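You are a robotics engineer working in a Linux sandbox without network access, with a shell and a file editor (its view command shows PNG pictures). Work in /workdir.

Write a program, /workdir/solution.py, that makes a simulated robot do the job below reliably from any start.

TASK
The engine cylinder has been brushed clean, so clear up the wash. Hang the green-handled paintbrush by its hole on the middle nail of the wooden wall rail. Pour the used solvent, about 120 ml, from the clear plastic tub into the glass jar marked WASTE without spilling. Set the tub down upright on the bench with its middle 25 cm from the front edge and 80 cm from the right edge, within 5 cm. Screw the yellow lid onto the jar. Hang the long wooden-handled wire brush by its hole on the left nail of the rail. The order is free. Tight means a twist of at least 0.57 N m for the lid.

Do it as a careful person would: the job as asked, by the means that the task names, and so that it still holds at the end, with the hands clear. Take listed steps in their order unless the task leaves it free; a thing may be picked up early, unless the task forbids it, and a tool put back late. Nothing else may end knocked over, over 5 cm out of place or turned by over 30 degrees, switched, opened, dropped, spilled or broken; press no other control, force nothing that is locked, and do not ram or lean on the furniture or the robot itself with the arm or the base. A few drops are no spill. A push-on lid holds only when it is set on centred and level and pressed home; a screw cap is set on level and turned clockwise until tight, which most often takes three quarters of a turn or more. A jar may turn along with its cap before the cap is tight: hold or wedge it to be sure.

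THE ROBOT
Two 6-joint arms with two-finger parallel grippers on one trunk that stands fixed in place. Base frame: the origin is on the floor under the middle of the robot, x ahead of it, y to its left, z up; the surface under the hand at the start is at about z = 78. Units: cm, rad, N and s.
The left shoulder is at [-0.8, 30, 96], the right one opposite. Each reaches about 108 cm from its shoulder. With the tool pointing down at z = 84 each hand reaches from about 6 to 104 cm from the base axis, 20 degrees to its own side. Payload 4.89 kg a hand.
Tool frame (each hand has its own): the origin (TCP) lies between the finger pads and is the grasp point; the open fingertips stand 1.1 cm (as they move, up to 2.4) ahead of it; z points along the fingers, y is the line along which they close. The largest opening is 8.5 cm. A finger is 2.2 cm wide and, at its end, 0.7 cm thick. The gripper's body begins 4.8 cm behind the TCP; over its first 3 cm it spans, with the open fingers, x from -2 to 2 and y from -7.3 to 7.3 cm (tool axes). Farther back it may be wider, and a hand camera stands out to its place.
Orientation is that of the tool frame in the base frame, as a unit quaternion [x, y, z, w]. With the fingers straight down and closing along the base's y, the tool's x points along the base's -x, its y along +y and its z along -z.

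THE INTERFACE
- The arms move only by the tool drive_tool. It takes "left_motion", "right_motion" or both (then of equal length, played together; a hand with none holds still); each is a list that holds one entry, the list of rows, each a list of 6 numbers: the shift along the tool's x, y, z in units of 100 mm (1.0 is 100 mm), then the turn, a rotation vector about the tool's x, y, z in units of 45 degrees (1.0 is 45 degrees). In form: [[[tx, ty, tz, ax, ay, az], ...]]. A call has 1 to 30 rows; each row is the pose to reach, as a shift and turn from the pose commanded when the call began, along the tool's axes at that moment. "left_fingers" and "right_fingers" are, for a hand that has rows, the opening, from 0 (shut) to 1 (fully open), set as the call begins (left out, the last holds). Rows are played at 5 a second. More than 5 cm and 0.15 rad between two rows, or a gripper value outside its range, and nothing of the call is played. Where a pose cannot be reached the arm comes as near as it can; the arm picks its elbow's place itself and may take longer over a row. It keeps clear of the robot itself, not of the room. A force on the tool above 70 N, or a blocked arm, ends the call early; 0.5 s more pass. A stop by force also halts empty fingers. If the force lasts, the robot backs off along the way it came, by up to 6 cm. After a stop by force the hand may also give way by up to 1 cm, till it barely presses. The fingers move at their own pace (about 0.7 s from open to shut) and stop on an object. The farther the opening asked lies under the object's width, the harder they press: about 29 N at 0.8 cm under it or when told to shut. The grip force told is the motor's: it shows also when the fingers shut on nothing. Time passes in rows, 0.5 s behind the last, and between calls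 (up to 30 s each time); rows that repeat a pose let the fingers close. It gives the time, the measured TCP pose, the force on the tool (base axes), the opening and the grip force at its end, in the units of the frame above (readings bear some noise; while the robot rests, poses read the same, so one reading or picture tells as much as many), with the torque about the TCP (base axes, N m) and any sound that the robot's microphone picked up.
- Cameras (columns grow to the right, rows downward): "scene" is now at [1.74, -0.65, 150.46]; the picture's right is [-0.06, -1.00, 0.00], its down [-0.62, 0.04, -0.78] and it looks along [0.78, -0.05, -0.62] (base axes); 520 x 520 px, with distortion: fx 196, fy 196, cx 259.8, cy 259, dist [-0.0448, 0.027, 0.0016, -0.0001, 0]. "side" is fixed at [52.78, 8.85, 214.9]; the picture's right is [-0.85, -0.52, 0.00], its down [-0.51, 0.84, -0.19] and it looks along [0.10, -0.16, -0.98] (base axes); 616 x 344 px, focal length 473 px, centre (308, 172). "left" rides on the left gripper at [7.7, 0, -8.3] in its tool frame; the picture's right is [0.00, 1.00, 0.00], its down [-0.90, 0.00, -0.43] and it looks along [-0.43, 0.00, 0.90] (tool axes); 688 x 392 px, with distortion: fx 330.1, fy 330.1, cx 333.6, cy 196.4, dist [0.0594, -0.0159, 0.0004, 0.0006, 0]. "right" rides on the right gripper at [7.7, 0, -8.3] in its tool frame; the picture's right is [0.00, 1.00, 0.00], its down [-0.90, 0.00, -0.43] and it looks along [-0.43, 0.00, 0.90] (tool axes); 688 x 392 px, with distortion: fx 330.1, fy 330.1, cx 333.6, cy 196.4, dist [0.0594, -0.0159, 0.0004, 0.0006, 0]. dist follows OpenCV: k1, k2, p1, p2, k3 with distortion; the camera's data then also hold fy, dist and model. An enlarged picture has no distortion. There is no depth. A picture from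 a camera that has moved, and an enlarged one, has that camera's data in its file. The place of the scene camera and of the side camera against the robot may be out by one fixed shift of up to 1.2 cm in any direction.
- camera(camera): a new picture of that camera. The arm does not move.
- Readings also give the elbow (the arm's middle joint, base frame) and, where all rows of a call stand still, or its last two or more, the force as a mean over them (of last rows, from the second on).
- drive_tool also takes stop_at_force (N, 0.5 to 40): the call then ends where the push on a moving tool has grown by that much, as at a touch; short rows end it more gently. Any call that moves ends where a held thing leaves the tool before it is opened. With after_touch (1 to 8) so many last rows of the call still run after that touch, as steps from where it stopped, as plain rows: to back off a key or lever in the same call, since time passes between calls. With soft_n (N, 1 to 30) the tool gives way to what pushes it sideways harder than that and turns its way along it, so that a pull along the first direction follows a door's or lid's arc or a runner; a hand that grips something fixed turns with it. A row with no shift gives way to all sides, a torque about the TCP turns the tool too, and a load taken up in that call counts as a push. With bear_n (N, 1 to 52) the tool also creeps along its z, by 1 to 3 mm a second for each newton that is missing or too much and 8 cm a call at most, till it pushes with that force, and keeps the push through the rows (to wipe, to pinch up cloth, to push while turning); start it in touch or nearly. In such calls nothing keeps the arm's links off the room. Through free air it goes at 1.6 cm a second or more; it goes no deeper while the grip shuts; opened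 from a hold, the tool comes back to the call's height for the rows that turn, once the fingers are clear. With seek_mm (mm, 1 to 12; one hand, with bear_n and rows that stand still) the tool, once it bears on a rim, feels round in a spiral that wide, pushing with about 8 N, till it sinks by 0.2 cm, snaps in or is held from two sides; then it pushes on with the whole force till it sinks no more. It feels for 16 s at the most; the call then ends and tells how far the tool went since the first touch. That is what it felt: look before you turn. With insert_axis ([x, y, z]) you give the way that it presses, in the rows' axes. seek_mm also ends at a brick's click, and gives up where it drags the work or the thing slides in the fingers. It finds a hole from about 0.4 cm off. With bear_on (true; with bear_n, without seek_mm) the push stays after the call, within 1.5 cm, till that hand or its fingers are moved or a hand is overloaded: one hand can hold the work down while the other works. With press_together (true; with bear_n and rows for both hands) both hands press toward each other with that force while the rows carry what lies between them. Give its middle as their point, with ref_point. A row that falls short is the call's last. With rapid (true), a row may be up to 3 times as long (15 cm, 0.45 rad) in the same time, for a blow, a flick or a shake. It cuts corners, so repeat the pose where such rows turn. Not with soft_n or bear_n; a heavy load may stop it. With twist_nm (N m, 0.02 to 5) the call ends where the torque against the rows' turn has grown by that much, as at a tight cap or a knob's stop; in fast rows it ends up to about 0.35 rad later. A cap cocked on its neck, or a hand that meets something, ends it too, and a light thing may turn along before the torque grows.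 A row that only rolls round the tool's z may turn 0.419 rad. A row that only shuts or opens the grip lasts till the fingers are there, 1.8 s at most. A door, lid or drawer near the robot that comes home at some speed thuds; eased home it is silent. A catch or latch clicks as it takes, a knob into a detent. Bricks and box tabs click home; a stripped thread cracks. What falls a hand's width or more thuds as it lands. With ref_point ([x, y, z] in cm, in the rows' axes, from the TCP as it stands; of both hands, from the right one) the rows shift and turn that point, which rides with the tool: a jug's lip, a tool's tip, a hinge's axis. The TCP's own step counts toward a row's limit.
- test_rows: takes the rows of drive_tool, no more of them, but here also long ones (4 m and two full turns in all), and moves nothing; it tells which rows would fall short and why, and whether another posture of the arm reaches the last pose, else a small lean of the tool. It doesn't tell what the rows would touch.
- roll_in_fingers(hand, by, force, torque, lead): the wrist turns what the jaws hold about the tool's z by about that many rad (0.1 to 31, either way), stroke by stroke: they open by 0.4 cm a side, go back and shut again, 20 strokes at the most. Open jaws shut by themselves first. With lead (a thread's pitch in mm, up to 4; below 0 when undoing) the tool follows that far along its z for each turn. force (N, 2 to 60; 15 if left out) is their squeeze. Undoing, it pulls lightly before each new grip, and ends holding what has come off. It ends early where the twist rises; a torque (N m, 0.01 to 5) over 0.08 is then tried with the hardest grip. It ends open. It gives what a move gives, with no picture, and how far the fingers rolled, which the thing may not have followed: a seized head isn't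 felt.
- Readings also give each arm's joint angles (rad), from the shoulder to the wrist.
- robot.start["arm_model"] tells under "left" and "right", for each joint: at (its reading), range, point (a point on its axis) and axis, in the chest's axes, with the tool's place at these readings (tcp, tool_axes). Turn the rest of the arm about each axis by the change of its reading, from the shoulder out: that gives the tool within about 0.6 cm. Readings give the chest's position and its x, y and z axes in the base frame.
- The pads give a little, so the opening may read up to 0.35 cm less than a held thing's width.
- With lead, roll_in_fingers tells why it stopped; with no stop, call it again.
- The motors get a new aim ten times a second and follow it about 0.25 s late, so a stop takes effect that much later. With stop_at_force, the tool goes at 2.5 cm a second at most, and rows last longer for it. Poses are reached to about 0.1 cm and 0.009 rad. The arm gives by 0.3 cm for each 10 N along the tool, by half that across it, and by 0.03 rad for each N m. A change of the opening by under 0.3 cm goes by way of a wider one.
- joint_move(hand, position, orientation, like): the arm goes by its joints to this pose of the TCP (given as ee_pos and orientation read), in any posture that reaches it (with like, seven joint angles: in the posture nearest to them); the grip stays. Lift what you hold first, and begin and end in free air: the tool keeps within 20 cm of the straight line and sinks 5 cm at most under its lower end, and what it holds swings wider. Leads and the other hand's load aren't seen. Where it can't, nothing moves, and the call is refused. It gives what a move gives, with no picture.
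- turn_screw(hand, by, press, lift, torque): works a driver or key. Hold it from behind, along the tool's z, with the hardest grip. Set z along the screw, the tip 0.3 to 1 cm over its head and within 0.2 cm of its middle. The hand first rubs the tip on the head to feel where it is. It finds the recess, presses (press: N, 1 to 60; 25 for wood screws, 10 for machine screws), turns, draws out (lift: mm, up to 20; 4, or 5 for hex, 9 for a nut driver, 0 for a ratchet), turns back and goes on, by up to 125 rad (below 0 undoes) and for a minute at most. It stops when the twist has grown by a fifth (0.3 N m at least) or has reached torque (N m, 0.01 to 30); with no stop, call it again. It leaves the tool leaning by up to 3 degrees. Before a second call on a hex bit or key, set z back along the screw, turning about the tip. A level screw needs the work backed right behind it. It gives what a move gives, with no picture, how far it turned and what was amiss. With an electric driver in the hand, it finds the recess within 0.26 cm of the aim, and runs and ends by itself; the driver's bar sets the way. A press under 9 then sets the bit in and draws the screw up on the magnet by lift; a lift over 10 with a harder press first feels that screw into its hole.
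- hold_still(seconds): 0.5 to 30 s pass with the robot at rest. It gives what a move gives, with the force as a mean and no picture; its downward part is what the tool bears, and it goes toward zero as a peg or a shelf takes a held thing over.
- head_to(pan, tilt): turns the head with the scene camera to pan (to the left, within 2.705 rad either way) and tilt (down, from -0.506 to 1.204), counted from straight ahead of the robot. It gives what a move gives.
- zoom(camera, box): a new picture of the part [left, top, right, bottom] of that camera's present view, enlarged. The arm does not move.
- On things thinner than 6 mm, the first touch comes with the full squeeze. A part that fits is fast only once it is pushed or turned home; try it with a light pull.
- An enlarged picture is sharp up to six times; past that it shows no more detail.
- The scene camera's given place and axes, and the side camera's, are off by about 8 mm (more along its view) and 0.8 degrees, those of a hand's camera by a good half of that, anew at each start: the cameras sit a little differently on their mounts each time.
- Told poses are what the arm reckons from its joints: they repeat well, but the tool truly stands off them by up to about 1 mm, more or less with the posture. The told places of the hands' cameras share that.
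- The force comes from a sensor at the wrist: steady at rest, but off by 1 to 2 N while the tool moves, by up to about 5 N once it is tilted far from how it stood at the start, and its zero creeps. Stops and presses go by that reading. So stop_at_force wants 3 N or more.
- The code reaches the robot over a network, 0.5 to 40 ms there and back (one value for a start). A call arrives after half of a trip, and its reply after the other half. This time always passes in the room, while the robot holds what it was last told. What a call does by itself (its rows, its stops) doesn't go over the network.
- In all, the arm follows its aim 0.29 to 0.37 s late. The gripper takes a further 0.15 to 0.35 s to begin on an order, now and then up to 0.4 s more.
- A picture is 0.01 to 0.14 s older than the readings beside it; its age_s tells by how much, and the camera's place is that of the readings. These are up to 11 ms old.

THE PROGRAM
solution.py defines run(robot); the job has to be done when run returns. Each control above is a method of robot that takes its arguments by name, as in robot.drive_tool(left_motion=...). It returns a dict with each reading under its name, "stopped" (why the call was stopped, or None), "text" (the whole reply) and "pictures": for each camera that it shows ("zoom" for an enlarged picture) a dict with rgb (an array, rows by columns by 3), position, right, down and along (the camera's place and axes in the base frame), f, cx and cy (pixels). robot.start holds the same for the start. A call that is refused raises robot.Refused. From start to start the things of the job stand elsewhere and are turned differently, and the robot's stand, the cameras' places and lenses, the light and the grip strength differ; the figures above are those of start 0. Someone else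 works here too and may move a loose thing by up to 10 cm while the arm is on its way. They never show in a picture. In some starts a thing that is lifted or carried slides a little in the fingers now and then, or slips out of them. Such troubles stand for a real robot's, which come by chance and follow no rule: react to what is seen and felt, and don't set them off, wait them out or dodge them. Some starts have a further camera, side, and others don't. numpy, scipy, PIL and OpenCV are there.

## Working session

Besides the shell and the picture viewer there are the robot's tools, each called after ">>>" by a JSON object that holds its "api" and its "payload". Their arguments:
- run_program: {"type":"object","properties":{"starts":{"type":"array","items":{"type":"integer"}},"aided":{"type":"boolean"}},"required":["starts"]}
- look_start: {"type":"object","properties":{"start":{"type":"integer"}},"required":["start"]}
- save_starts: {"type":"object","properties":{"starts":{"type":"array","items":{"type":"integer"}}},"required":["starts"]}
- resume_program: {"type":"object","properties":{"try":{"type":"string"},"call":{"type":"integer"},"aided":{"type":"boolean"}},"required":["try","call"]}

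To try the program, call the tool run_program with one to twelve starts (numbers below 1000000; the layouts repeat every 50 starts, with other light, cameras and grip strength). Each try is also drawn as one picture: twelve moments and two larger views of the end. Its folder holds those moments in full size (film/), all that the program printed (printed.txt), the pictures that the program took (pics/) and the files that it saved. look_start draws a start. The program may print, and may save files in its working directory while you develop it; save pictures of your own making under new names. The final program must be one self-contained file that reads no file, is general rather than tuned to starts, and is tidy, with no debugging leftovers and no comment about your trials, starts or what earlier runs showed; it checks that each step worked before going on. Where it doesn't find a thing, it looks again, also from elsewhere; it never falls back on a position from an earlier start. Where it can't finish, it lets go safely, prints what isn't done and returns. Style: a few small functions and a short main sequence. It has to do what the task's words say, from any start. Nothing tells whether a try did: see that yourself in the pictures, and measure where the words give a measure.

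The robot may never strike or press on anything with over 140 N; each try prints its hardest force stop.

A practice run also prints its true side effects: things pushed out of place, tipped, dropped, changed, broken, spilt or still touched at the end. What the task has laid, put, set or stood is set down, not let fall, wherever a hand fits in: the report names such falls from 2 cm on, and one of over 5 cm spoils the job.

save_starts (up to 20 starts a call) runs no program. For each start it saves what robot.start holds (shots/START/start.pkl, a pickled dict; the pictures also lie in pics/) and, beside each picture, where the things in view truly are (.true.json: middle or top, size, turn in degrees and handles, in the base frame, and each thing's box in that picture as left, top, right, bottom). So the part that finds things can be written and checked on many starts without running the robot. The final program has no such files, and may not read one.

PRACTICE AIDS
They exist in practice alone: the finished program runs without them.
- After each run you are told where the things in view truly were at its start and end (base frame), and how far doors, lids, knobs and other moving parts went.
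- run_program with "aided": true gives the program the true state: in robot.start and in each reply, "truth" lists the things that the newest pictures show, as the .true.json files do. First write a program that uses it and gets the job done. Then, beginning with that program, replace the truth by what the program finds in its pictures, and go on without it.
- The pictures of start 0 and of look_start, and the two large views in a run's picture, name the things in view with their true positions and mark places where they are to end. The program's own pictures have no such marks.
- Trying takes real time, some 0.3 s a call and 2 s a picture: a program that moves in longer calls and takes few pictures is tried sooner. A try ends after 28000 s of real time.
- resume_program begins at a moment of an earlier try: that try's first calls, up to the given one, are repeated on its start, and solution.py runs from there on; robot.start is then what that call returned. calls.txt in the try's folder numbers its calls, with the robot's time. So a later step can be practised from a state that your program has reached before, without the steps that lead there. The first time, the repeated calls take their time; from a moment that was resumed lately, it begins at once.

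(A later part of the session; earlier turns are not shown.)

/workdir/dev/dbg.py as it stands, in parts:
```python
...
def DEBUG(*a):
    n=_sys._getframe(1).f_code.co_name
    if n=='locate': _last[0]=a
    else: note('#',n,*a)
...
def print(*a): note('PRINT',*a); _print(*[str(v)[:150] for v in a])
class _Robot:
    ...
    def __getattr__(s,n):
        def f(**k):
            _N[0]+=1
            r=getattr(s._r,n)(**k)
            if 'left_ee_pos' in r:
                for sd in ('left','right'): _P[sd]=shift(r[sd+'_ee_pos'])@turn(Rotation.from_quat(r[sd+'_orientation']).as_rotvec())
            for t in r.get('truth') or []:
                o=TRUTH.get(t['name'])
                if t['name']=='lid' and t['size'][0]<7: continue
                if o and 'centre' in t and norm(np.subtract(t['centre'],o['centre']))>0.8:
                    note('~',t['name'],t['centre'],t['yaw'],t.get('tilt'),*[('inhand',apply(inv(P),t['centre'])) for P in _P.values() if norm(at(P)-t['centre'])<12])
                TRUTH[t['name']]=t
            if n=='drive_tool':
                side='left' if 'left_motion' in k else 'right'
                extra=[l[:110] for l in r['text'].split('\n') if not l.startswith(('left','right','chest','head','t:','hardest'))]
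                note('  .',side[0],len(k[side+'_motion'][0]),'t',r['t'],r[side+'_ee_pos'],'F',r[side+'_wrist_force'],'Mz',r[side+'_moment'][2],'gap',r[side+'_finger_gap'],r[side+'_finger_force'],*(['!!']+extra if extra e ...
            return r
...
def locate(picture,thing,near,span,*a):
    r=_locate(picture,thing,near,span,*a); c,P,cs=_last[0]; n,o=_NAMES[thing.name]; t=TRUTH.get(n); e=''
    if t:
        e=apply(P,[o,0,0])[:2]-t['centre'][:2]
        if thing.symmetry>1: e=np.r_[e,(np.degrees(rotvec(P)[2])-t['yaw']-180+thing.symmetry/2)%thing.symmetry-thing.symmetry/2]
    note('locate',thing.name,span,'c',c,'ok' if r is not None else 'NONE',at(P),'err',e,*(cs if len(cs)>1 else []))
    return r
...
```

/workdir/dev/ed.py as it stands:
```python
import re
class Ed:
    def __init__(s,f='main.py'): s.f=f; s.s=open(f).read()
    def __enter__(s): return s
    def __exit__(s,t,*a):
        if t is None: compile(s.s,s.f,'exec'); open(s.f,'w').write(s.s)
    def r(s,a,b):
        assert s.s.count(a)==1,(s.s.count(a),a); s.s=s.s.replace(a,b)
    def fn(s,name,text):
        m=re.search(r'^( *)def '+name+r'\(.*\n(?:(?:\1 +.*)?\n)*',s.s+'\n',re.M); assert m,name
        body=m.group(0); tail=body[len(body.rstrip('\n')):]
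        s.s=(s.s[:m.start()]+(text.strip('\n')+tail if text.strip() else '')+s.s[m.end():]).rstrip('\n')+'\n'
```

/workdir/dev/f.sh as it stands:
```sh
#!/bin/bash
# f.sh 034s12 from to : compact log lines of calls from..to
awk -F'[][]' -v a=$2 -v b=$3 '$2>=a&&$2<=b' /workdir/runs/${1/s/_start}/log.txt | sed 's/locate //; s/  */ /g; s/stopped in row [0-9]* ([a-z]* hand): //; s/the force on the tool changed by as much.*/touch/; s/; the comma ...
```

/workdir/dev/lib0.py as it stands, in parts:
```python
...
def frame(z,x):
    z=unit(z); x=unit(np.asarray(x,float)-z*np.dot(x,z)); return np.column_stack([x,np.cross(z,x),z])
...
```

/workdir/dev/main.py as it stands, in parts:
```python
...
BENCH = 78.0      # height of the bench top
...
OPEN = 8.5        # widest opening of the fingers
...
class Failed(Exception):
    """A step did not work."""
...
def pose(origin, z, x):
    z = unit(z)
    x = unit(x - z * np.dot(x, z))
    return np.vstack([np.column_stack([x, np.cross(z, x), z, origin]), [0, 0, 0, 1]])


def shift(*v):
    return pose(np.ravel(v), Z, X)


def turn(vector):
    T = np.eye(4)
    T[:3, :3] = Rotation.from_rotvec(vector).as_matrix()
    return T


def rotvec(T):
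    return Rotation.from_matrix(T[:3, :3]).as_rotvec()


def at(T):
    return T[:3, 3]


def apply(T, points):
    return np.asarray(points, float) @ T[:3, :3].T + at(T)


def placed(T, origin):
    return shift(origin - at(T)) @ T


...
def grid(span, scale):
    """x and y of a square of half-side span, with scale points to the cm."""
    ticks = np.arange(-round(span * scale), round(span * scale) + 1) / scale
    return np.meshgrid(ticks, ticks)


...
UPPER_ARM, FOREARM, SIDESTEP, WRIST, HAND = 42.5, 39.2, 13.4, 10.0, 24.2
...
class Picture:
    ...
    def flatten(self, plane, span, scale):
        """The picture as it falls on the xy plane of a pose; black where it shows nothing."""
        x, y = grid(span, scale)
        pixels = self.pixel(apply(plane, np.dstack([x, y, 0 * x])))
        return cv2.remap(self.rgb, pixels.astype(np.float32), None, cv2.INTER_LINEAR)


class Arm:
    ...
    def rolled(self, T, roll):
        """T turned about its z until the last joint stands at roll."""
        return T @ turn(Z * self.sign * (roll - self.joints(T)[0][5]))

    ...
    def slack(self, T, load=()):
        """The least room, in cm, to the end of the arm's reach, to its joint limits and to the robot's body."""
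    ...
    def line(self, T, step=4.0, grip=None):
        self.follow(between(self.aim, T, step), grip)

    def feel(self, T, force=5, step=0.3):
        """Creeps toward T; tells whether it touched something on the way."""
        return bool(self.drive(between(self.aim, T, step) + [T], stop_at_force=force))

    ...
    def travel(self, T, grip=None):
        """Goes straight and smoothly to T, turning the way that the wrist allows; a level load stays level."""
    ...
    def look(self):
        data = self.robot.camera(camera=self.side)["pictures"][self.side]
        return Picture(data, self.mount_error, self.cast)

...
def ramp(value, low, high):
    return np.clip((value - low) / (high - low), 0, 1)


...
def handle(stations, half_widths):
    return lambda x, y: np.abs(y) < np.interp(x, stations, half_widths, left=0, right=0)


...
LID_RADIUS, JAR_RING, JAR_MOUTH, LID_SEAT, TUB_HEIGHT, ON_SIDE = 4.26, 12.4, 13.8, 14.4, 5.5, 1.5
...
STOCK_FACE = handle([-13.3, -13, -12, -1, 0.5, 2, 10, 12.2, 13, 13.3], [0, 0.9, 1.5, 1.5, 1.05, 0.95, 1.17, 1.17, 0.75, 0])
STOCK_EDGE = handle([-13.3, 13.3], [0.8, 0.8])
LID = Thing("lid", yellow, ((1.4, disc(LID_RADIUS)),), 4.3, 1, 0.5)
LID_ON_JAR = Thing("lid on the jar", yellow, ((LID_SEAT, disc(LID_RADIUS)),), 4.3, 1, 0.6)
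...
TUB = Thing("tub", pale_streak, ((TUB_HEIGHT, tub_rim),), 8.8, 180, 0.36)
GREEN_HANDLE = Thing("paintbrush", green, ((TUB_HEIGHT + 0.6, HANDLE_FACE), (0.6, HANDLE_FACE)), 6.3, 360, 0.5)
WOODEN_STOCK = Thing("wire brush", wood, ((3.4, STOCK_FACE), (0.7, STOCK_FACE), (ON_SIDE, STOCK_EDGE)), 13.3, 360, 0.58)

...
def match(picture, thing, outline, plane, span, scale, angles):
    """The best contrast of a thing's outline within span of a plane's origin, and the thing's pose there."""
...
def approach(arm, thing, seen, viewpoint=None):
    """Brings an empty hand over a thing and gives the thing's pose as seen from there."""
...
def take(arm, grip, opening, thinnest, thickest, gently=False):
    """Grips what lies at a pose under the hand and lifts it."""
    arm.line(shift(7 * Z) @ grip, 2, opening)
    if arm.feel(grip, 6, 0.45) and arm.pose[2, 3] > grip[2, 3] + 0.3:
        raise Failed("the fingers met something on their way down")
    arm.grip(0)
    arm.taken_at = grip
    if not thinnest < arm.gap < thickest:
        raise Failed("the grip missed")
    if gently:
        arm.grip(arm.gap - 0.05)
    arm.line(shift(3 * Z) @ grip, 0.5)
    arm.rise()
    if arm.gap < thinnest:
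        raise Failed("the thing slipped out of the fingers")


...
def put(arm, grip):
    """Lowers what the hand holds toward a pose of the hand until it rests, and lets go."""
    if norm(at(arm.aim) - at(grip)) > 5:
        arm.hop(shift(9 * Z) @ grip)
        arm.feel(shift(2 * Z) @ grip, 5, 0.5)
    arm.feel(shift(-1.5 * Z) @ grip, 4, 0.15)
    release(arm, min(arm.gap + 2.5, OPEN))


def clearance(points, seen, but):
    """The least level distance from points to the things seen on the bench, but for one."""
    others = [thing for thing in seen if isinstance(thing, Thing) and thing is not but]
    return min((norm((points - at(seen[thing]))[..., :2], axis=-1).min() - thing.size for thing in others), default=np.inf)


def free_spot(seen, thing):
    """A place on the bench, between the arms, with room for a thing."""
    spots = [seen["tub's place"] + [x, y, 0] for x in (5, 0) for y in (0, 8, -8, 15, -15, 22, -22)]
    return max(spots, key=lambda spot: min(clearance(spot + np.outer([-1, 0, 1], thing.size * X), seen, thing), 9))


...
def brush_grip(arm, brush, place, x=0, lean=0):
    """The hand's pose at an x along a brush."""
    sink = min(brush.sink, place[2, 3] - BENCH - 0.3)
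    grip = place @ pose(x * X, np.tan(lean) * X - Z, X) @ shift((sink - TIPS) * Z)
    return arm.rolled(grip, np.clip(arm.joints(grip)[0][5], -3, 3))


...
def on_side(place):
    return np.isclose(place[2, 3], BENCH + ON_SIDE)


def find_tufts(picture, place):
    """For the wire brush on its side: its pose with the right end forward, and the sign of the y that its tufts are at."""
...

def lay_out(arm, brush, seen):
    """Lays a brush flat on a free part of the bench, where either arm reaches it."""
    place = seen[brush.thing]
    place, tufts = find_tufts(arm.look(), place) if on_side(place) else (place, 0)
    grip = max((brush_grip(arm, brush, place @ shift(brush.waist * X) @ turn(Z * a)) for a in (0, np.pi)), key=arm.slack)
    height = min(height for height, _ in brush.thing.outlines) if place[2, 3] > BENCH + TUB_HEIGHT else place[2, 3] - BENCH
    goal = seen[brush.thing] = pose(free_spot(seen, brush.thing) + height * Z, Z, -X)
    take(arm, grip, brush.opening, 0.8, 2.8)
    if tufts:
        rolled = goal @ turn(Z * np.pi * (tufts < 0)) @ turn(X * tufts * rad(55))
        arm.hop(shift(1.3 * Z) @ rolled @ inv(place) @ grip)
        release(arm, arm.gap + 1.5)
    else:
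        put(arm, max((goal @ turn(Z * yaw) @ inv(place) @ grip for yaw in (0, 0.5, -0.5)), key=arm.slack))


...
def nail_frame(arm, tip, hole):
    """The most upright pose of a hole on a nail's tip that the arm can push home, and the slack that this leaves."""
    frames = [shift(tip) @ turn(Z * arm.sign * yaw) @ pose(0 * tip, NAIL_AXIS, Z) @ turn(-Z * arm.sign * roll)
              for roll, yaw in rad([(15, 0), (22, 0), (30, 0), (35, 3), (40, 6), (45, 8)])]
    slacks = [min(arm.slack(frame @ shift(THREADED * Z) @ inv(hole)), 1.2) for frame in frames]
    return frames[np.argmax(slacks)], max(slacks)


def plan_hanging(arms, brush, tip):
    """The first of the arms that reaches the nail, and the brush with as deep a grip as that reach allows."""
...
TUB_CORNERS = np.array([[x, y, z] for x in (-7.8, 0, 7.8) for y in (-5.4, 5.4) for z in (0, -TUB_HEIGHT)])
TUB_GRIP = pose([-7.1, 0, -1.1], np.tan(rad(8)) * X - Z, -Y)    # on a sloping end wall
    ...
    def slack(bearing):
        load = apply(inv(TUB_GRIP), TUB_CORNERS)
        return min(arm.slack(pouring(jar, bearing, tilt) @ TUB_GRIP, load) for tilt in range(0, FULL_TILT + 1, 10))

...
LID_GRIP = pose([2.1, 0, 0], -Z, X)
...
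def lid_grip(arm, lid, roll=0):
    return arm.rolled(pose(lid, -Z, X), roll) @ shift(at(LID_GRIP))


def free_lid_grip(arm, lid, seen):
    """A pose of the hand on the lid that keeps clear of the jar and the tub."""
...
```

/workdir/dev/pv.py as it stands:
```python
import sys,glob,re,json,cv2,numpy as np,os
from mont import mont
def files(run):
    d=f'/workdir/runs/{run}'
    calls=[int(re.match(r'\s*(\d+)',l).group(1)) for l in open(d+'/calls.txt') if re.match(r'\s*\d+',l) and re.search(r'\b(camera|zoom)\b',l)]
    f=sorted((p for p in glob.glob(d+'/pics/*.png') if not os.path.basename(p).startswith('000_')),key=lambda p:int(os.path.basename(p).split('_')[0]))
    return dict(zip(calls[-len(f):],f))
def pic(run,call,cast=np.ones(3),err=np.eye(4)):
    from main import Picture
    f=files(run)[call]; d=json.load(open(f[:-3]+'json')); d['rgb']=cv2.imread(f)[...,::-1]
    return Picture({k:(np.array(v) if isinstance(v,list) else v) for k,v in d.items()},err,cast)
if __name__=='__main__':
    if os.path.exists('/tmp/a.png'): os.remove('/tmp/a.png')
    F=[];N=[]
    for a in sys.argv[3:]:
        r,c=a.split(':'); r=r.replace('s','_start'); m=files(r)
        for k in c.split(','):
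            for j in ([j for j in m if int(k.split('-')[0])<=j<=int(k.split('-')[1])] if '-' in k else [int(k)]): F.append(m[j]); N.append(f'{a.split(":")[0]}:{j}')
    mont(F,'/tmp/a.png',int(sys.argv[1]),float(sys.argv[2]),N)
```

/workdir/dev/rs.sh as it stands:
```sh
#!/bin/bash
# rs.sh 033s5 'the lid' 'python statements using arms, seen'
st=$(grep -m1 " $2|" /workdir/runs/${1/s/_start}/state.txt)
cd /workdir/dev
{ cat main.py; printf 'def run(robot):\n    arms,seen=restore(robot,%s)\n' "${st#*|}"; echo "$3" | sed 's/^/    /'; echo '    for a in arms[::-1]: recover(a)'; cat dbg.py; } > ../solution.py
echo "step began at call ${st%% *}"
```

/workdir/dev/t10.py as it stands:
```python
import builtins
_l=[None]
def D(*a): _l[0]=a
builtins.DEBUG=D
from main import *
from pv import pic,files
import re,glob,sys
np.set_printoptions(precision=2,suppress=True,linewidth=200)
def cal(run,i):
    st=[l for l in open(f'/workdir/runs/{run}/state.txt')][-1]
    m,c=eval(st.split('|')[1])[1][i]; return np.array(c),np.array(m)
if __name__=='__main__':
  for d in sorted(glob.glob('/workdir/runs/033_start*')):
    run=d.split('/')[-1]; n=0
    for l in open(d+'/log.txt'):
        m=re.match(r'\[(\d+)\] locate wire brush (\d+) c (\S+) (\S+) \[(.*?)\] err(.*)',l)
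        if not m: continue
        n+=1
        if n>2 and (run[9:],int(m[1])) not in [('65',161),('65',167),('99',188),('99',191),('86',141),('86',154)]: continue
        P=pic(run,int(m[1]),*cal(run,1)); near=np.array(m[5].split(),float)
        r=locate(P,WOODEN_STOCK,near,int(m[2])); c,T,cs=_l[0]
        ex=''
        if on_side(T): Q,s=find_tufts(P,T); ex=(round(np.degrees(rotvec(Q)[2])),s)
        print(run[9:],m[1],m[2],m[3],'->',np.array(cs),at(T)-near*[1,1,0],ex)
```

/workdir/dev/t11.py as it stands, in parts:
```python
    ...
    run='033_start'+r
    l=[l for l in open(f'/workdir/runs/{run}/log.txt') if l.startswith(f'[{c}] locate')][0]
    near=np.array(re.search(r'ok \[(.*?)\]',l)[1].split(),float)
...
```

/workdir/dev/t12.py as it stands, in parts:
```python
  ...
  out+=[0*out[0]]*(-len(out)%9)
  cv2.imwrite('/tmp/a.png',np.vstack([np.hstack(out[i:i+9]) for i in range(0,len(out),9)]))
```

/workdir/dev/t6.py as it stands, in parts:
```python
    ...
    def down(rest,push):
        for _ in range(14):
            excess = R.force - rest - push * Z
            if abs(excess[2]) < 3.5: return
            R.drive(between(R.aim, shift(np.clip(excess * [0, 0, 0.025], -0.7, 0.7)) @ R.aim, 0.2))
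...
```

```bash
cd /workdir/dev; python3 - <<'E'
from ed import Ed
with Ed() as e:
    e.r("arm.grip(arm.gap - 0.05)","arm.grip(arm.gap - 0.3)")
    e.r("(0.7, STOCK_FACE), (ON_SIDE, STOCK_EDGE)), 13.3, 360, 0.58)","(1.2, STOCK_FACE), (ON_SIDE, STOCK_EDGE)), 13.3, 360, 0.63)")
    e.fn('free_spot','''
def free_place(arm, thing, seen, hold):
    """A pose on the bench between the arms that has room for a thing, and for a hand at hold in that pose's frame."""
    def room(place):
        hand = apply(place @ hold, [10 * X - 9 * Z, 7 * Y - 7 * Z, -7 * Y - 7 * Z, -17 * Z, -27 * Z])
        outline = np.vstack([hand, apply(place, np.outer([-1, 0, 1], thing.size * X))])
        return min(clearance(outline, seen, thing) - 5, arm.slack(place @ hold), 3)

    places = [shift(seen["tub's place"] + [3, y, 0]) @ turn(Z * yaw)
              for y in (0, 8, -8, 15, -15, 22) for yaw in rad(sorted(range(0, 360, 15), key=lambda a: abs(a - 180)))]
    return max(places, key=room)
''')
    e.fn('lay_out','''
def lay_out(arm, brush, seen):
    """Lays a brush where either arm reaches it; one on its side is rolled until it tips onto its tufts."""
    place = seen[brush.thing]
    place, tufts = find_tufts(arm.look(), place) if on_side(place) else (place, 0)
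    waist = place @ shift(brush.waist * X)
    grips = [brush_grip(arm, brush._replace(sink=0.5) if tufts else brush, waist @ turn(Z * angle), 0, lean)
             for lean in rad([0, 20, -20, 35, -35]) for angle in (0, np.pi)]
    grip = max(grips, key=lambda T: min(arm.slack(T), arm.slack(shift(7 * Z) @ T), 3))
    hold = shift(3.5 * Z) @ turn(-X * tufts * rad(70)) @ inv(place) @ grip
    goal = free_place(arm, brush.thing, seen, hold)
    take(arm, grip, brush.opening, 0.8, 2.8)
    put(arm, goal @ hold)
    seen[brush.thing] = goal
''')
    e.r("arm.feel(shift(-1.5 * Z) @ grip, 4, 0.15)","arm.feel(shift(-3.5 * Z) @ grip, 4, 0.15)")
with Ed('dbg.py') as e:
    e.r("""extra=[l[:110] for l in r['text'].split('\\n') if not l.startswith(('left','right',""","""extra=[l[:200] for l in r['text'].split('\\n') if not l.startswith(('left_','right_',""")
E
./rs.sh 034s86 'the tub' "
l=arms[1]; print(robot.start['left_joint angles'], l.joints(l.pose))
recover(l)
seen[WOODEN_STOCK]=shift(29,27,80)
attempt('the wire brush',hang,arms,seen,WIRE_BRUSH)"
```

```text
step began at call 292
```

>>> {"api": "resume_program", "payload": {"try": "034_start86", "call": 291, "aided": true}}

```text
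start 86: the program ran to its end; ended at 1428 s after 268 calls; force stops 0; side effects: none; picture: runs/035_start86/film.png
truly, at the start (base frame, cm): pale bristled brush middle [79.3, -27.4, 84.1], turned 54.0 degrees; middle nail top [99.5, -7.0, 130.4], turned -90.0 degrees; wash tub middle [84.7, -27.8, 80.7], turned -144.0 degrees; waste jar middle [55.0, -25.0, 84.9], turned -135.0 degrees; wash bench top [62.3, -5.0, 78.0], turned -90.0 degrees; wire brush middle [36.4, 20.8, 80.0], turned -26.0 degrees; left nail top [99.5, 4.0, 130.4], turned -90.0 degrees
truly, at the end (base frame, cm): pale bristled brush middle [100.8, -7.0, 122.5], turned 174.0 degrees; middle nail top [99.5, -7.0, 130.4], turned -90.0 degrees; wash tub middle [84.7, -27.8, 80.7], turned -144.0 degrees; waste jar middle [55.0, -25.0, 84.9], turned -135.0 degrees; wash bench top [62.3, -5.0, 78.0], turned -90.0 degrees; wire brush middle [100.6, 3.2, 117.7], turned -153.0 degrees; left nail top [99.5, 4.0, 130.4], turned -90.0 degrees
truly, parts that move: parts scale tare button slides from 0 (shut) to 2 (open) mm: -0 at the start, -0 to -0 on the way, -0 at the end; vice jaw slides from 0 (shut) to 80 (open) mm: 0 at the start, 0 to 0 on the way, 0 at the end; top spares chest drawer slides from 0 (shut) to 315 (open) mm: 0 at the start, 0 to 0 on the way, 0 at the end; second spares chest drawer slides from 0 (shut) to 315 (open) mm: 0 at the start, 0 to 0 on the way, 0 at the end; degreaser spray trigger turns from 0 (shut) to 20 (open) degrees: -0 at the start, -0 to -0 on the way, -0 at the end
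[0.108, -0.695, 0.0, 2.279, 1.593, 1.59, -3.04] (array([ 0.11, -0.69,  2.28,  1.59,  1.59, -3.04]), np.float64(47.42701625376893))
Trouble with the wire brush: the wire brush is nowhere to be seen
Trouble with the wire brush: the hole did not go over the nail
Trouble with the wire brush: the hole did not go over the nail
Could not clear the right hand: the right arm did not get through (a pose was out of reach)
```

```bash
cd /workdir/dev; ./f.sh 035s86 0 268 | grep -v '\. [lr] .*[0-9]$' | grep -v '# sight\|# hangs' | awk '!/~/ || (++n%5==0)' | head -64; ./f.sh 035s86 265 268 200
```

```text
[3] PRINT [0.108 -0.695 0.0 2.279 1.593 1.59 -3.04] (array([ 0.11 -0.69 2.28 1.59 1.59 -3.04]) np.float64(47.42701625376
[5] STEP the wire brush
[7] . l 3 [80.23 1.08 137.87] F [0.1 0.1 -3.7] gap 0.00 25.30 !! left joints allow a turn about the tool's z of: [3.142 
[12] . l 30 [42.13 57.95 121.79] F [0.5 -0.1 -0.2] gap 0.00 24.80 !! left joints allow a turn about the tool's z of: [2.
[16] wire brush 13 c 0.70 ok [29.13 27.26 81.4 ] err [-0.67 -0.24 0. ] 0.70 0.66 0.53
[18] wire brush 13 c 0.69 ok [29.19 27.25 81.4 ] err [-0.61 -0.25 0. ] 0.69 0.64 0.52
[19] . l 18 [26.98 27.24 87.85] F [0.4 0.0 0.1] gap 4.51 0.00 !! left joints allow a turn about the tool's z of: [2.967 
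[21] . l 4 [27.01 27.19 80.83] F [0.0 0.0 0.3] gap 2.00 32.10 !! left joints allow a turn about the tool's z of: [2.967 
[22] . l 9 [27.03 27.18 83.9] F [0.5 0.1 -2.0] gap 2.00 31.60 !! left joints allow a turn about the tool's z of: [2.967 
[24] . l 20 [47.63 -4.57 104.09] F [-0.2 0.6 -1.7] gap 2.00 32.30 !! left joints allow a turn about the tool's z of: [3.
[26] ~ wire brush [50.4 -4.5 82.1] 1.00 178 h[-2.97 0.11 0.01]
[32] . l 7 [44.64 -4.58 94.66] F [0.5 0.4 -0.3] gap 8.47 0.00 !! left joints allow a turn about the tool's z of: [3.665 
[33] wire brush 13 c 0.58 NONE [48.88 -4.56 81.4 ] err [-1.62 0.04 0. ] 0.58 0.52 0.44
[37] wire brush 45 c 0.70 ok [49.44 -4.25 81.4 ] err [-1.06 0.35 0. ] 0.70 0.66 0.48
[39] . l 7 [43.84 -4.27 94.89] F [0.6 0.2 0.0] gap 8.47 0.20 !! left joints allow a turn about the tool's z of: [3.665 -
[40] wire brush 13 c 0.58 NONE [49.81 -4.56 79.2 ] err [-0.69 0.04 0. ] 0.57 0.58 0.43
[44] wire brush 45 c 0.76 ok [49.43 -2.44 81.4 ] err [ -1.07 2.16 -177.5 ] 0.76 0.76 0.56
[47] . l 7 [55.02 -2.13 94.91] F [0.5 0.1 -0.7] gap 8.47 0.00 !! left joints allow a turn about the tool's z of: [0.524 
[48] wire brush 13 c 0.75 ok [50.43 -4.5 79.2 ] err [-0.07 0.1 0. ] 0.73 0.75 0.48
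[49] . l 7 [55.0 -2.11 103.97] F [0.3 0.5 -0.9] gap 8.47 0.00 !! left joints allow a turn about the tool's z of: [0.524 
[53] wire brush 13 c 0.60 NONE [49.87 -4.57 79.2 ] err [-0.63 0.03 -0.5 ] 0.58 0.60 0.44
[57] wire brush 45 c 0.32 NONE [51.06 -4.06 79.2 ] err [0.56 0.54 0. ] 0.32 0.32 0.27
[60] wire brush 45 c 0.71 ok [49.69 -4. 79.2 ] err [ -0.81 0.6 -177. ] 0.69 0.71 0.58
[61] . l 30 [55.01 -3.6 104.0] F [0.2 0.2 -0.3] gap 8.47 0.10 !! left joints allow a turn about the tool's z of: [0.524 
[63] . l 7 [55.06 -3.63 94.7] F [0.1 0.0 -0.5] gap 8.47 0.00 !! left joints allow a turn about the tool's z of: [0.524 -
[64] wire brush 13 c 0.78 ok [50.5 -4.5 79.2] err [ 0. 0.1 -0.5] 0.76 0.78 0.48
[68] . l 7 [45.11 -4.51 94.7] F [0.1 0.3 -0.4] gap 8.47 0.10 !! left joints allow a turn about the tool's z of: [3.665 -
[69] wire brush 13 c 0.59 NONE [49.88 -4.57 79.2 ] err [-0.62 0.03 -0.5 ] 0.58 0.59 0.45
[70] . l 7 [45.08 -4.5 104.03] F [0.1 0.2 -1.0] gap 8.47 0.10 !! left joints allow a turn about the tool's z of: [3.665 
[73] wire brush 45 c 0.61 ok [49.93 -4.13 81.4 ] err [-0.57 0.47 0.5 ] 0.61 0.58 0.41
[75] . l 7 [44.36 -4.26 94.87] F [0.6 0.6 -0.2] gap 8.47 0.10 !! left joints allow a turn about the tool's z of: [3.665 
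[76] wire brush 13 c 0.58 NONE [48.87 -4.57 81.4 ] err [-1.63 0.03 0. ] 0.58 0.52 0.43
[77] . l 7 [44.27 -4.2 104.0] F [0.1 0.1 -0.7] gap 8.47 0.20 !! left joints allow a turn about the tool's z of: [3.665 -
[80] wire brush 45 c 0.42 NONE [84.63 95.12 79.2 ] err [ 34.13 99.72 134. ] 0.40 0.42 0.39
[80] ! the wire brush: the wire brush is nowhere to be seen
[91] . r 26 [47.29 -5.52 119.03] F [0.0 -0.5 -1.1] gap 8.51 0.10 !! right joints allow a turn about the tool's z of: [2.
[93] wire brush 13 c 0.82 ok [49.43 -4.88 81.4 ] err [-1.07 -0.28 -0.5 ] 0.82 0.74 0.47
[95] wire brush 13 c 0.81 ok [49.31 -4.94 81.4 ] err [-1.19 -0.34 -0.5 ] 0.81 0.75 0.47
[97] . r 7 [43.7 -5.01 94.94] F [0.6 0.3 -0.4] gap 8.51 0.10 !! right joints allow a turn about the tool's z of: [2.443 
[98] wire brush 13 c 0.69 ok [48.56 -4.63 81.4 ] err [-1.94 -0.03 0. ] 0.69 0.68 0.47
[100] . r 17 [42.96 -4.72 80.89] F [0.6 -0.5 -0.4] gap 4.51 0.00 !! right joints allow a turn about the tool's z of: [2.
[101] . r 4 [42.97 -4.72 80.91] F [0.8 -0.2 -0.8] gap 2.16 32.00 !! right joints allow a turn about the tool's z of: [2.
[102] . r 9 [42.96 -4.73 83.87] F [0.4 -0.7 -1.6] gap 2.16 31.60 !! right joints allow a turn about the tool's z of: [2.
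[104] . r 14 [62.01 -10.97 117.97] F [0.7 0.7 -1.9] gap 2.16 31.70 !! right joints allow a turn about the tool's z of: [
[105] ~ wire brush [82.8 -5.7 125.6] -16.00 64 h[-4.71 0.13 8.58]
[105] . r 30 [74.12 -4.02 129.81] F [-1.2 -1.4 0.1] gap 2.16 31.90 !! right joints allow a turn about the tool's z of: [
[107] . r 11 [88.21 -1.85 133.81] F [-1.7 -1.9 0.4] gap 2.16 31.90 !! right joints allow a turn about the tool's z of: [
[109] ~ wire brush [96.5 -1.7 121.3] -53.00 79 h[-7.58 0.13 0.5 ]
[109] . r 9 [92.32 2.27 126.25] F [-0.4 -1.9 1.2] gap 2.16 31.90 !! right joints allow a turn about the tool's z of: [0.
[115] ~ wire brush [98.5 -4.6 121.5] -67.00 86 h[-7.11 0.05 -0.99]
[118] . r 4 [96.3 -0.25 126.63] F [-1.3 -1.3 1.5] gap 2.16 32.00 !! right joints allow a turn about the tool's z of: [0.
[119] . r 14 [96.71 -0.19 126.68] F [0.2 1.1 3.4] gap 2.16 31.60 !! right joints allow a turn about the tool's z of: [0.
[120] # thread [0.31 0.1 0.04] [4.74 0.12 3.89] [ -0.41 -49.47 0.88]
[121] . r 5 [95.47 -0.58 126.73] F [1.2 -1.6 1.6] gap 2.16 31.90 !! right joints allow a turn about the tool's z of: [0.
[123] . r 10 [88.28 -2.27 133.39] F [-1.9 -1.6 0.7] gap 2.16 31.70 !! right joints allow a turn about the tool's z of: [
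[125] ~ wire brush [94.3 -0.7 119.6] -59.00 79 h[-6.34 -0.01 -2.2 ]
[125] . r 12 [91.69 2.61 124.82] F [0.4 -1.0 1.9] gap 2.16 32.40 !! right joints allow a turn about the tool's z of: [0.
[127] . r 7 [92.66 -1.97 128.49] F [0.8 -1.8 1.0] gap 2.16 31.60 !! right joints allow a turn about the tool's z of: [0.
[129] . r 7 [94.62 0.04 126.58] F [0.8 -2.0 1.4] gap 2.16 31.50 !! right hand out of reach approached as far as the arm 
[132] . r 14 [94.72 0.07 125.66] F [0.2 -1.6 1.6] gap 2.16 32.00 !! right hand out of reach approached as far as the arm
[133] . r 14 [94.94 -0.0 125.56] F [0.8 -1.6 1.5] gap 2.16 31.90 !! right hand out of reach approached as far as the arm
[134] # thread [-1.89 -0.31 0.15] [4.61 0.09 4.73] [ -0.3 -50.1 0.64]
[135] ~ pale bristled brush [101.2 -7.0 122.6] 23.00 90 h[-9.47 4.82 0.55]
[135] ! the wire brush: the hole did not go over the nail
[265] ~ wire brush [101.1 2.1 117.8] -111.00 88
[265] . r 30 [44.71 -54.12 122.47] F [0.2 0.1 -0.3] gap 8.51 0.00 !! right joints allow a turn about the tool's z of: [3.491 -2.443]
[266] . r 9 [42.03 -58.03 122.25] F [-0.2 0.1 -0.6] gap 8.51 0.10 !! right joints allow a turn about the tool's z of: [3.665 -2.269]
[267] . l 5 [41.99 57.95 121.96] F [0.5 -0.1 -1.3] gap 8.47 0.00 !! left joints allow a turn about the tool's z of: [2.269 -3.84]
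[268] . r 5 [42.06 -58.04 121.99] F [0.7 0.4 -0.3] gap 8.51 0.00 !! right joints allow a turn about the tool's z of: [3.665 -2.269]
[268] cpu 100.26
```

```bash
cd /workdir/dev; python3 - <<'E'
from ed import Ed
with Ed('dbg.py') as e:
    e.r("if not l.startswith(('left_','right_',","if 'joints allow' not in l and not l.startswith(('left_','right_',")
with Ed() as e:
    e.r("STOCK_EDGE = handle(","STOCK_UNTUFTED = handle([-1, 0.5, 2, 10, 12.2, 13, 13.3], [1.5, 1.05, 0.95, 1.17, 1.17, 0.75, 0])\nSTOCK_EDGE = handle(")
    e.r("(1.2, STOCK_FACE)","(1.0, STOCK_UNTUFTED)")
    e.r("    arm.line(shift(7 * Z) @ grip, 2, opening)\n","    arm.travel(shift(7 * Z) @ grip, opening)\n")
    e.r('''        if norm(at(self.pose) - at(self.aim)) > 0.15:
''','''        if norm(rotvec(inv(self.aim) @ self.pose)) > 0.04:
            self.aim = self.pose
        elif norm(at(self.pose) - at(self.aim)) > 0.15:
''')
    e.r('''    """The first of the arms that reaches the nail, and''','''    """An arm that reaches the nail, and''')
    e.r("        for arm in arms:\n            if nail_frame","        for arm in reversed(arms) if brush.nail > 0 else arms:\n            if nail_frame")
    e.r('''    near, far = sorted(arms, key=lambda arm: arm.sign * seen[brush.thing][1, 3])''','''    near = min(arms, key=lambda arm: arm.sign * seen[brush.thing][1, 3])''')
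    e.r("plan_hanging((near, far), brush, tip)","plan_hanging(arms, brush, tip)")
    e.r("    if arm is far:\n","    if arm is not near:\n")
    e.r('''    nail, _ = nail_frame(arm, tip, hole)
    nail = placed(''','''    nail, slack = nail_frame(arm, tip, hole)
    if slack < -0.3 or norm(rotvec(hole)) > rad(25):
        raise Failed("it has swung too far in the fingers")
    nail = placed(''')
E
cat > t15.py <<'E'
from t10 import *
from t10 import _l
for r,calls,arm in (('035s86',[16,33,37,48,53,60,64,73,80],1),('035s86',[93,98],0),('034s86',[117,120,139,145],1),('034s86',[172,219,222,234],0),('034s12',[49,114,117,269,272,286],1),('033s91',[53,106],1),('033s63',[47,101],1),('033s72',[98],1)):
    run=r.replace('s','_start')
    for l in open(f'/workdir/runs/{run}/log.txt'):
        m=re.match(r'\[(\d+)\] locate wire brush (\d+) c (\S+) (\S+) \[(.*?)\] err \[(.*?)\]',l)
        if not m or int(m[1]) not in calls: continue
        P=pic(run,int(m[1])+(291 if r[:3]=='035' and 0 else 0),*cal(run,arm)) if int(m[1]) in files(run) and r[:3]!='035' else pic(run,int(m[1])+291,*cal(run,arm))
        near=np.array(m[5].split(),float); tr=near[:2]-np.array(m[6].split(),float)[:2]
        locate(P,WOODEN_STOCK,near,13); c,T,cs=_l[0]
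        print(r,m[1],m[2],np.array(cs),at(T)[:2]-tr)
E
python3 t15.py
```

```text
035s86 16 13 [0.7  0.78 0.53] [-0.47 -0.05]
035s86 33 13 [0.58 0.82 0.44] [-0.56  0.04]
035s86 37 45 [0.7  0.75 0.48] [-0.69 -0.03]
035s86 48 13 [0.73 0.85 0.48] [-0.57  0.04]
035s86 53 13 [0.58 0.82 0.44] [-0.57 -0.03]
035s86 60 45 [0.69 0.63 0.58] [-1.5   1.59]
035s86 64 13 [0.76 0.84 0.48] [-0.5   0.04]
035s86 73 45 [0.61 0.58 0.41] [-0.51  0.46]
035s86 80 45 [0.4  0.47 0.39] [ 31.37 103.41]
035s86 93 13 [0.82 0.73 0.47] [-1.07 -0.28]
035s86 98 13 [0.69 0.81 0.47] [-0.69 -0.03]
034s86 117 13 [0.79 0.72 0.43] [-0.26  0.06]
034s86 120 13 [0.88 0.72 0.43] [-0.2   0.17]
034s86 139 13 [0.5  0.65 0.4 ] [ 6.59 -2.26]
034s86 145 13 [0.71 0.77 0.52] [-0.37 -0.13]
034s86 172 13 [0.79 0.73 0.51] [-0.73 -0.69]
034s86 219 45 [0.6  0.67 0.37] [ 50.22 -49.89]
034s86 222 13 [0.54 0.63 0.34] [ 50.14 -49.81]
034s86 234 13 [0.55 0.63 0.34] [ 50.15 -49.79]
034s12 114 13 [0.85 0.75 0.44] [-0.06  0.09]
034s12 117 13 [0.91 0.74 0.44] [-0.11  0.15]
034s12 269 13 [0.51 0.69 0.79] [2.13 0.4 ]
034s12 272 13 [0.6  0.71 0.88] [0.35 1.05]
034s12 286 13 [0.62 0.78 0.85] [-0.17  1.01]
033s91 53 45 [0.61 0.49 0.42] [-0.73  0.46]
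033s91 106 13 [0.84 0.7  0.4 ] [-0.03 -0.11]
033s63 47 45 [0.63 0.56 0.43] [-0.39 -0.38]
033s63 101 13 [0.85 0.75 0.39] [-0.07 -0.38]
033s72 98 13 [0.9  0.74 0.43] [-0.39  0.14]
```

```bash
cd /workdir/dev; sed -i 's/13.3, 360, 0.63)/13.3, 360, 0.68)/' main.py; cat > t16.py <<'E'
from t10 import *
from t10 import _l
out=[]
def rel(rgb,scale):
    r,g,b=cv2.split(rgb); return ramp((np.minimum(r,g)-b)/(g+60),0.14,0.26)
for r,calls in (('033s86',[250,273,263,10,19]),('033s91',[7,16,185]),('033s72',[7,175,192]),('033s78',[32])):
    run=r.replace('s','_start')
    for l in open(f'/workdir/runs/{run}/log.txt'):
        m=re.match(r'\[(\d+)\] locate (lid\D*) \d+ c (\S+) (\S+) \[(.*?)\]',l)
        if not m or int(m[1]) not in calls: continue
        P=pic(run,int(m[1]),*cal(run,int(m[1])==32)); near=np.array(m[5].split(),float)
        locate(P,(LID if m[2]=='lid' else LID_ON_JAR)._replace(colour=rel),near,13); c,T,cs=_l[0]
        im=P.flatten(T,6,14); x,y=grid(6,14); R=np.hypot(x,y); g=im[...,1]
        print(r,m[1],m[3],'-> %.2f'%c,np.median(im[R<3],0).round(),np.array([np.percentile(g[(R>a)&(R<a+.3)],[20,50])/np.median(g[R<2.5]) for a in (3.1,3.4,3.7)]).ravel())
        out.append(np.uint8(np.clip(im,0,255))[...,::-1])
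cv2.imwrite('/tmp/a.png',np.hstack(out))
E
python3 t16.py
```

```text
033s86 10 0.81 -> 0.89 [216. 174.  98.] [0.96 0.99 0.96 0.98 0.95 0.97]
033s86 250 0.23 -> 0.61 [191. 153.  91.] [0.68 0.88 0.55 0.83 0.47 0.7 ]
033s86 263 0.50 -> 0.74 [188. 148.  73.] [0.83 0.87 0.75 0.8  0.66 0.76]
033s86 273 0.46 -> 0.69 [214. 170.  95.] [0.59 0.81 0.5  0.74 0.49 0.62]
033s91 7 0.48 -> 0.84 [182. 148.  84.] [0.98 0.99 0.97 0.99 0.96 0.98]
033s91 16 0.65 -> 0.90 [187. 151.  81.] [0.97 0.99 0.97 0.98 0.95 0.97]
033s91 185 0.60 -> 0.87 [177. 142.  73.] [0.97 0.98 0.96 0.97 0.94 0.96]
033s72 7 0.64 -> 0.87 [207. 167.  96.] [0.99 1.   0.99 1.   0.98 0.99]
033s72 175 0.65 -> 0.87 [188. 151.  80.] [0.95 0.98 0.94 0.97 0.93 0.96]
033s72 192 0.69 -> 0.88 [180. 144.  72.] [1.   1.02 1.01 1.03 1.01 1.03]
033s78 32 0.70 -> 0.91 [169. 142.  66.] [0.94 0.98 0.94 0.97 0.95 0.96]
```

View /tmp/a.png

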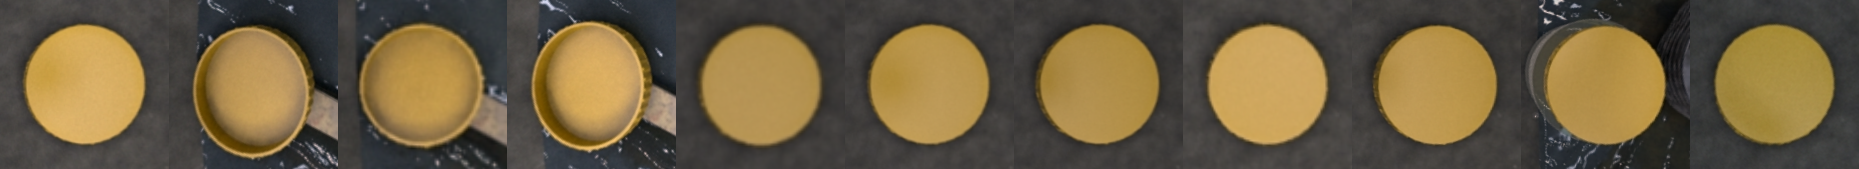

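```bash
cd /workdir/dev; python3 - <<'E'
from ed import Ed
with Ed() as e:
    e.r("ramp(np.minimum(r, g) - b, 45, 85)","ramp((np.minimum(r, g) - b) / (g + 60), 0.15, 0.27)")
    e.fn('clearance','''
def room(arm, grip, thing, seen, outline=()):
    """The least of the arm's slack and of the level distances from a hand and a thing's outline to the other things."""
    points = np.vstack([apply(grip, HAND_OUTLINE), *outline])
    gaps = [norm((points - at(seen[other]))[:, :2], axis=1).min() - other.size
            for other in seen if isinstance(other, Thing) and other is not thing]
    return min(arm.slack(grip), 5, *gaps)
''')
    e.r("ARM_BASE = np.array(","HAND_OUTLINE = [[x, y, -8] for x, y in ((10, 3), (10, -3), (2, 7), (2, -7), (-2, 7), (-2, -7), (-5, 0))] + [-HAND * Z]\nARM_BASE = np.array(")
    e.fn('free_place','''
def free_place(arm, thing, seen, hold):
    """A pose on the bench between the arms that has room for a thing, and for a hand at hold in that pose's frame."""
    outline = np.outer([-1, 0, 1], thing.size * X)
    places = [shift(seen["tub's place"] + [3, y, 0]) @ turn(Z * (np.pi + yaw))
              for y in (0, 8, -8, 15, -15, 22) for yaw in sorted(rad(np.arange(-180, 180, 15)), key=abs)]
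    return max(places, key=lambda place: room(arm, place @ hold, thing, seen, apply(place, outline)))
''')
    e.fn('stand_tub','''
def stand_tub(arm, seen):
    """Sets the held tub on its place, turned so that it and the hand keep clear of the other things."""
    places = [shift(seen["tub's place"] + TUB_HEIGHT * Z) @ turn(Z * yaw) for yaw in rad(np.arange(0, 360, 30))]
    seen[TUB] = max(places, key=lambda place: room(arm, place @ TUB_GRIP, TUB, seen, apply(place, TUB_CORNERS)))
    put(arm, seen[TUB] @ TUB_GRIP)
''')
    e.r('''LID_GRIP = pose([2.1, 0, 0], -Z, X)
''','''LID_GRIP = shift(2.1, 0, 0)
SLANT_GRIP = shift(-2.35, 0, -0.45) @ turn(Y * rad(50))
TIPPING = pose(5.9 * Z, -Z, X) @ turn(-Y * rad(65))
''')
    e.fn('lid_grip','''
def lid_frame(arm, middle, roll=0):
    """A pose in the middle of the lid's top, with z down."""
    return arm.rolled(pose(middle, -Z, X), roll)
''')
    e.fn('free_lid_grip','''
def over_lid(arm, seen, hold):
    """Brings the hand over the lid; gives a pose for it, at hold in a lid frame, that keeps clear of the other things."""
    def grip(lid):
        grips = [lid_frame(arm, at(lid), roll) @ hold for roll in rad(np.arange(-160, 161, 20))]
        return max(grips, key=lambda T: room(arm, T, LID, seen) - 0.01 * apply(T, -HAND * Z)[0])

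    return grip(approach(arm, LID, seen, lambda lid: grip(lid) @ shift(-16 * Z)))


def upside_down(picture, lid):
    """Whether the lid shows the shade along the inside of its rim."""
    light, radius = picture.flatten(lid, 4, 10)[..., 1], np.hypot(*grid(4, 10))
    DEBUG(np.median(light[np.abs(radius - 3.75) < 0.25]) / np.median(light[radius < 2.5]))
    return np.median(light[np.abs(radius - 3.75) < 0.25]) < 0.87 * np.median(light[radius < 2.5])


def turn_over(arm, seen):
    """Takes the lid from aslant and stands it on its edge, leaning so that it tips onto its other face."""
    take(arm, over_lid(arm, seen, SLANT_GRIP), OPEN, 7.0, 8.45)
    goal = free_place(arm, LID, seen, TIPPING)
    put(arm, goal @ TIPPING)
    seen[LID] = goal
''')
    e.r("return lid_grip(arm, [*jar[:2, 3], BENCH + LID_SEAT])","return lid_frame(arm, [*jar[:2, 3], BENCH + LID_SEAT]) @ LID_GRIP")
    e.r('''    lid = approach(arm, LID, seen, lambda lid: shift(16 * Z) @ free_lid_grip(arm, lid, seen))
    take(arm, free_lid_grip(arm, lid, seen), OPEN, 7.0, 8.45, gently=True)
''','''    grip = over_lid(arm, seen, LID_GRIP)
    if upside_down(arm.look(), seen[LID]):
        turn_over(arm, seen)
        raise Failed("it lay upside down")
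    take(arm, grip, OPEN, 7.0, 8.45, gently=True)
''')
    e.r("right.rolled(pose(at(lid), -Z, X), -2.9)","lid_frame(right, at(lid), -2.9)")
E
./rs.sh 034s62 'the wire brush' "
r,l=arms
def stage(arms,seen):
    place=approach(l,WOODEN_STOCK,seen); g=brush_grip(l,WIRE_BRUSH._replace(sink=1),place,2)
    take(l,g,4.5,.8,2.8); hold=shift(3*Z)@turn(X*rad(55))@inv(place)@g
    goal=free_place(l,WOODEN_STOCK,seen,hold); l.hop(goal@hold); release(l,4.5); seen[WOODEN_STOCK]=goal; l.park()
attempt('stage',stage,arms,seen)
attempt('the wire brush',hang,arms,seen,WIRE_BRUSH)
attempt('flip',lambda arms,seen:turn_over(r,seen),arms,seen)
attempt('the lid',lambda arms,seen:set_lid(r,seen),arms,seen)"
```

```text
step began at call 106
```

>>> {"api": "resume_program", "payload": {"try": "034_start62", "call": 106, "aided": true}}

```text
start 62: the program ran to its end; ended at 748 s after 179 calls; force stops 0; side effects: none; picture: runs/036_start62/film.png
truly, at the start (base frame, cm): pale bristled brush middle [84.3, -27.4, 84.1], turned 54.0 degrees; middle nail top [104.5, -7.0, 130.4], turned -90.0 degrees; wash tub middle [89.7, -27.8, 80.7], turned -144.0 degrees; waste jar middle [55.9, -47.4, 84.9], turned -81.0 degrees; wash bench top [67.2, -5.0, 78.0], turned -90.0 degrees; wire brush middle [68.8, 27.3, 80.0], turned -7.0 degrees; left nail top [104.5, 4.0, 130.4], turned -90.0 degrees
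truly, at the end (base frame, cm): pale bristled brush middle [104.8, -6.9, 122.7], turned 173.0 degrees; middle nail top [104.5, -7.0, 130.4], turned -90.0 degrees; wash tub middle [89.7, -27.8, 80.7], turned -144.0 degrees; waste jar middle [55.9, -47.2, 84.9], turned -81.0 degrees; wash bench top [67.2, -5.0, 78.0], turned -90.0 degrees; wire brush middle [105.2, 3.8, 117.7], turned 178.0 degrees; left nail top [104.5, 4.0, 130.4], turned -90.0 degrees; lid middle [55.9, -47.2, 91.7], turned -30.0 degrees; vice jaw middle [26.9, -74.0, 85.0], slid to 0.0 (shut 0.0, open 8.0)
truly, parts that move: parts scale tare button slides from 0 (shut) to 2 (open) mm: -0 at the start, -0 to -0 on the way, -0 at the end; vice jaw slides from 0 (shut) to 80 (open) mm: 0 at the start, 0 to 0 on the way, 0 at the end; top spares chest drawer slides from 0 (shut) to 315 (open) mm: 0 at the start, 0 to 0 on the way, 0 at the end
Trouble with flip: the right arm did not get through (stopped in row 12 (right hand): the held thing left the tool; the commanded pose is now the meas
Trouble with flip: the right arm did not get through (stopped in row 8 (right hand): the held thing left the tool; the commanded pose is now the measu
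Trouble with flip: the right arm did not get through (a pose was out of reach)
Trouble with flip: the right arm did not get through (a pose was out of reach)
Trouble with flip: the right arm did not get through (a pose was out of reach)
Trouble with flip: the right arm did not get through (a pose was out of reach)
Trouble with flip: the right arm did not get through (a pose was out of reach)
```

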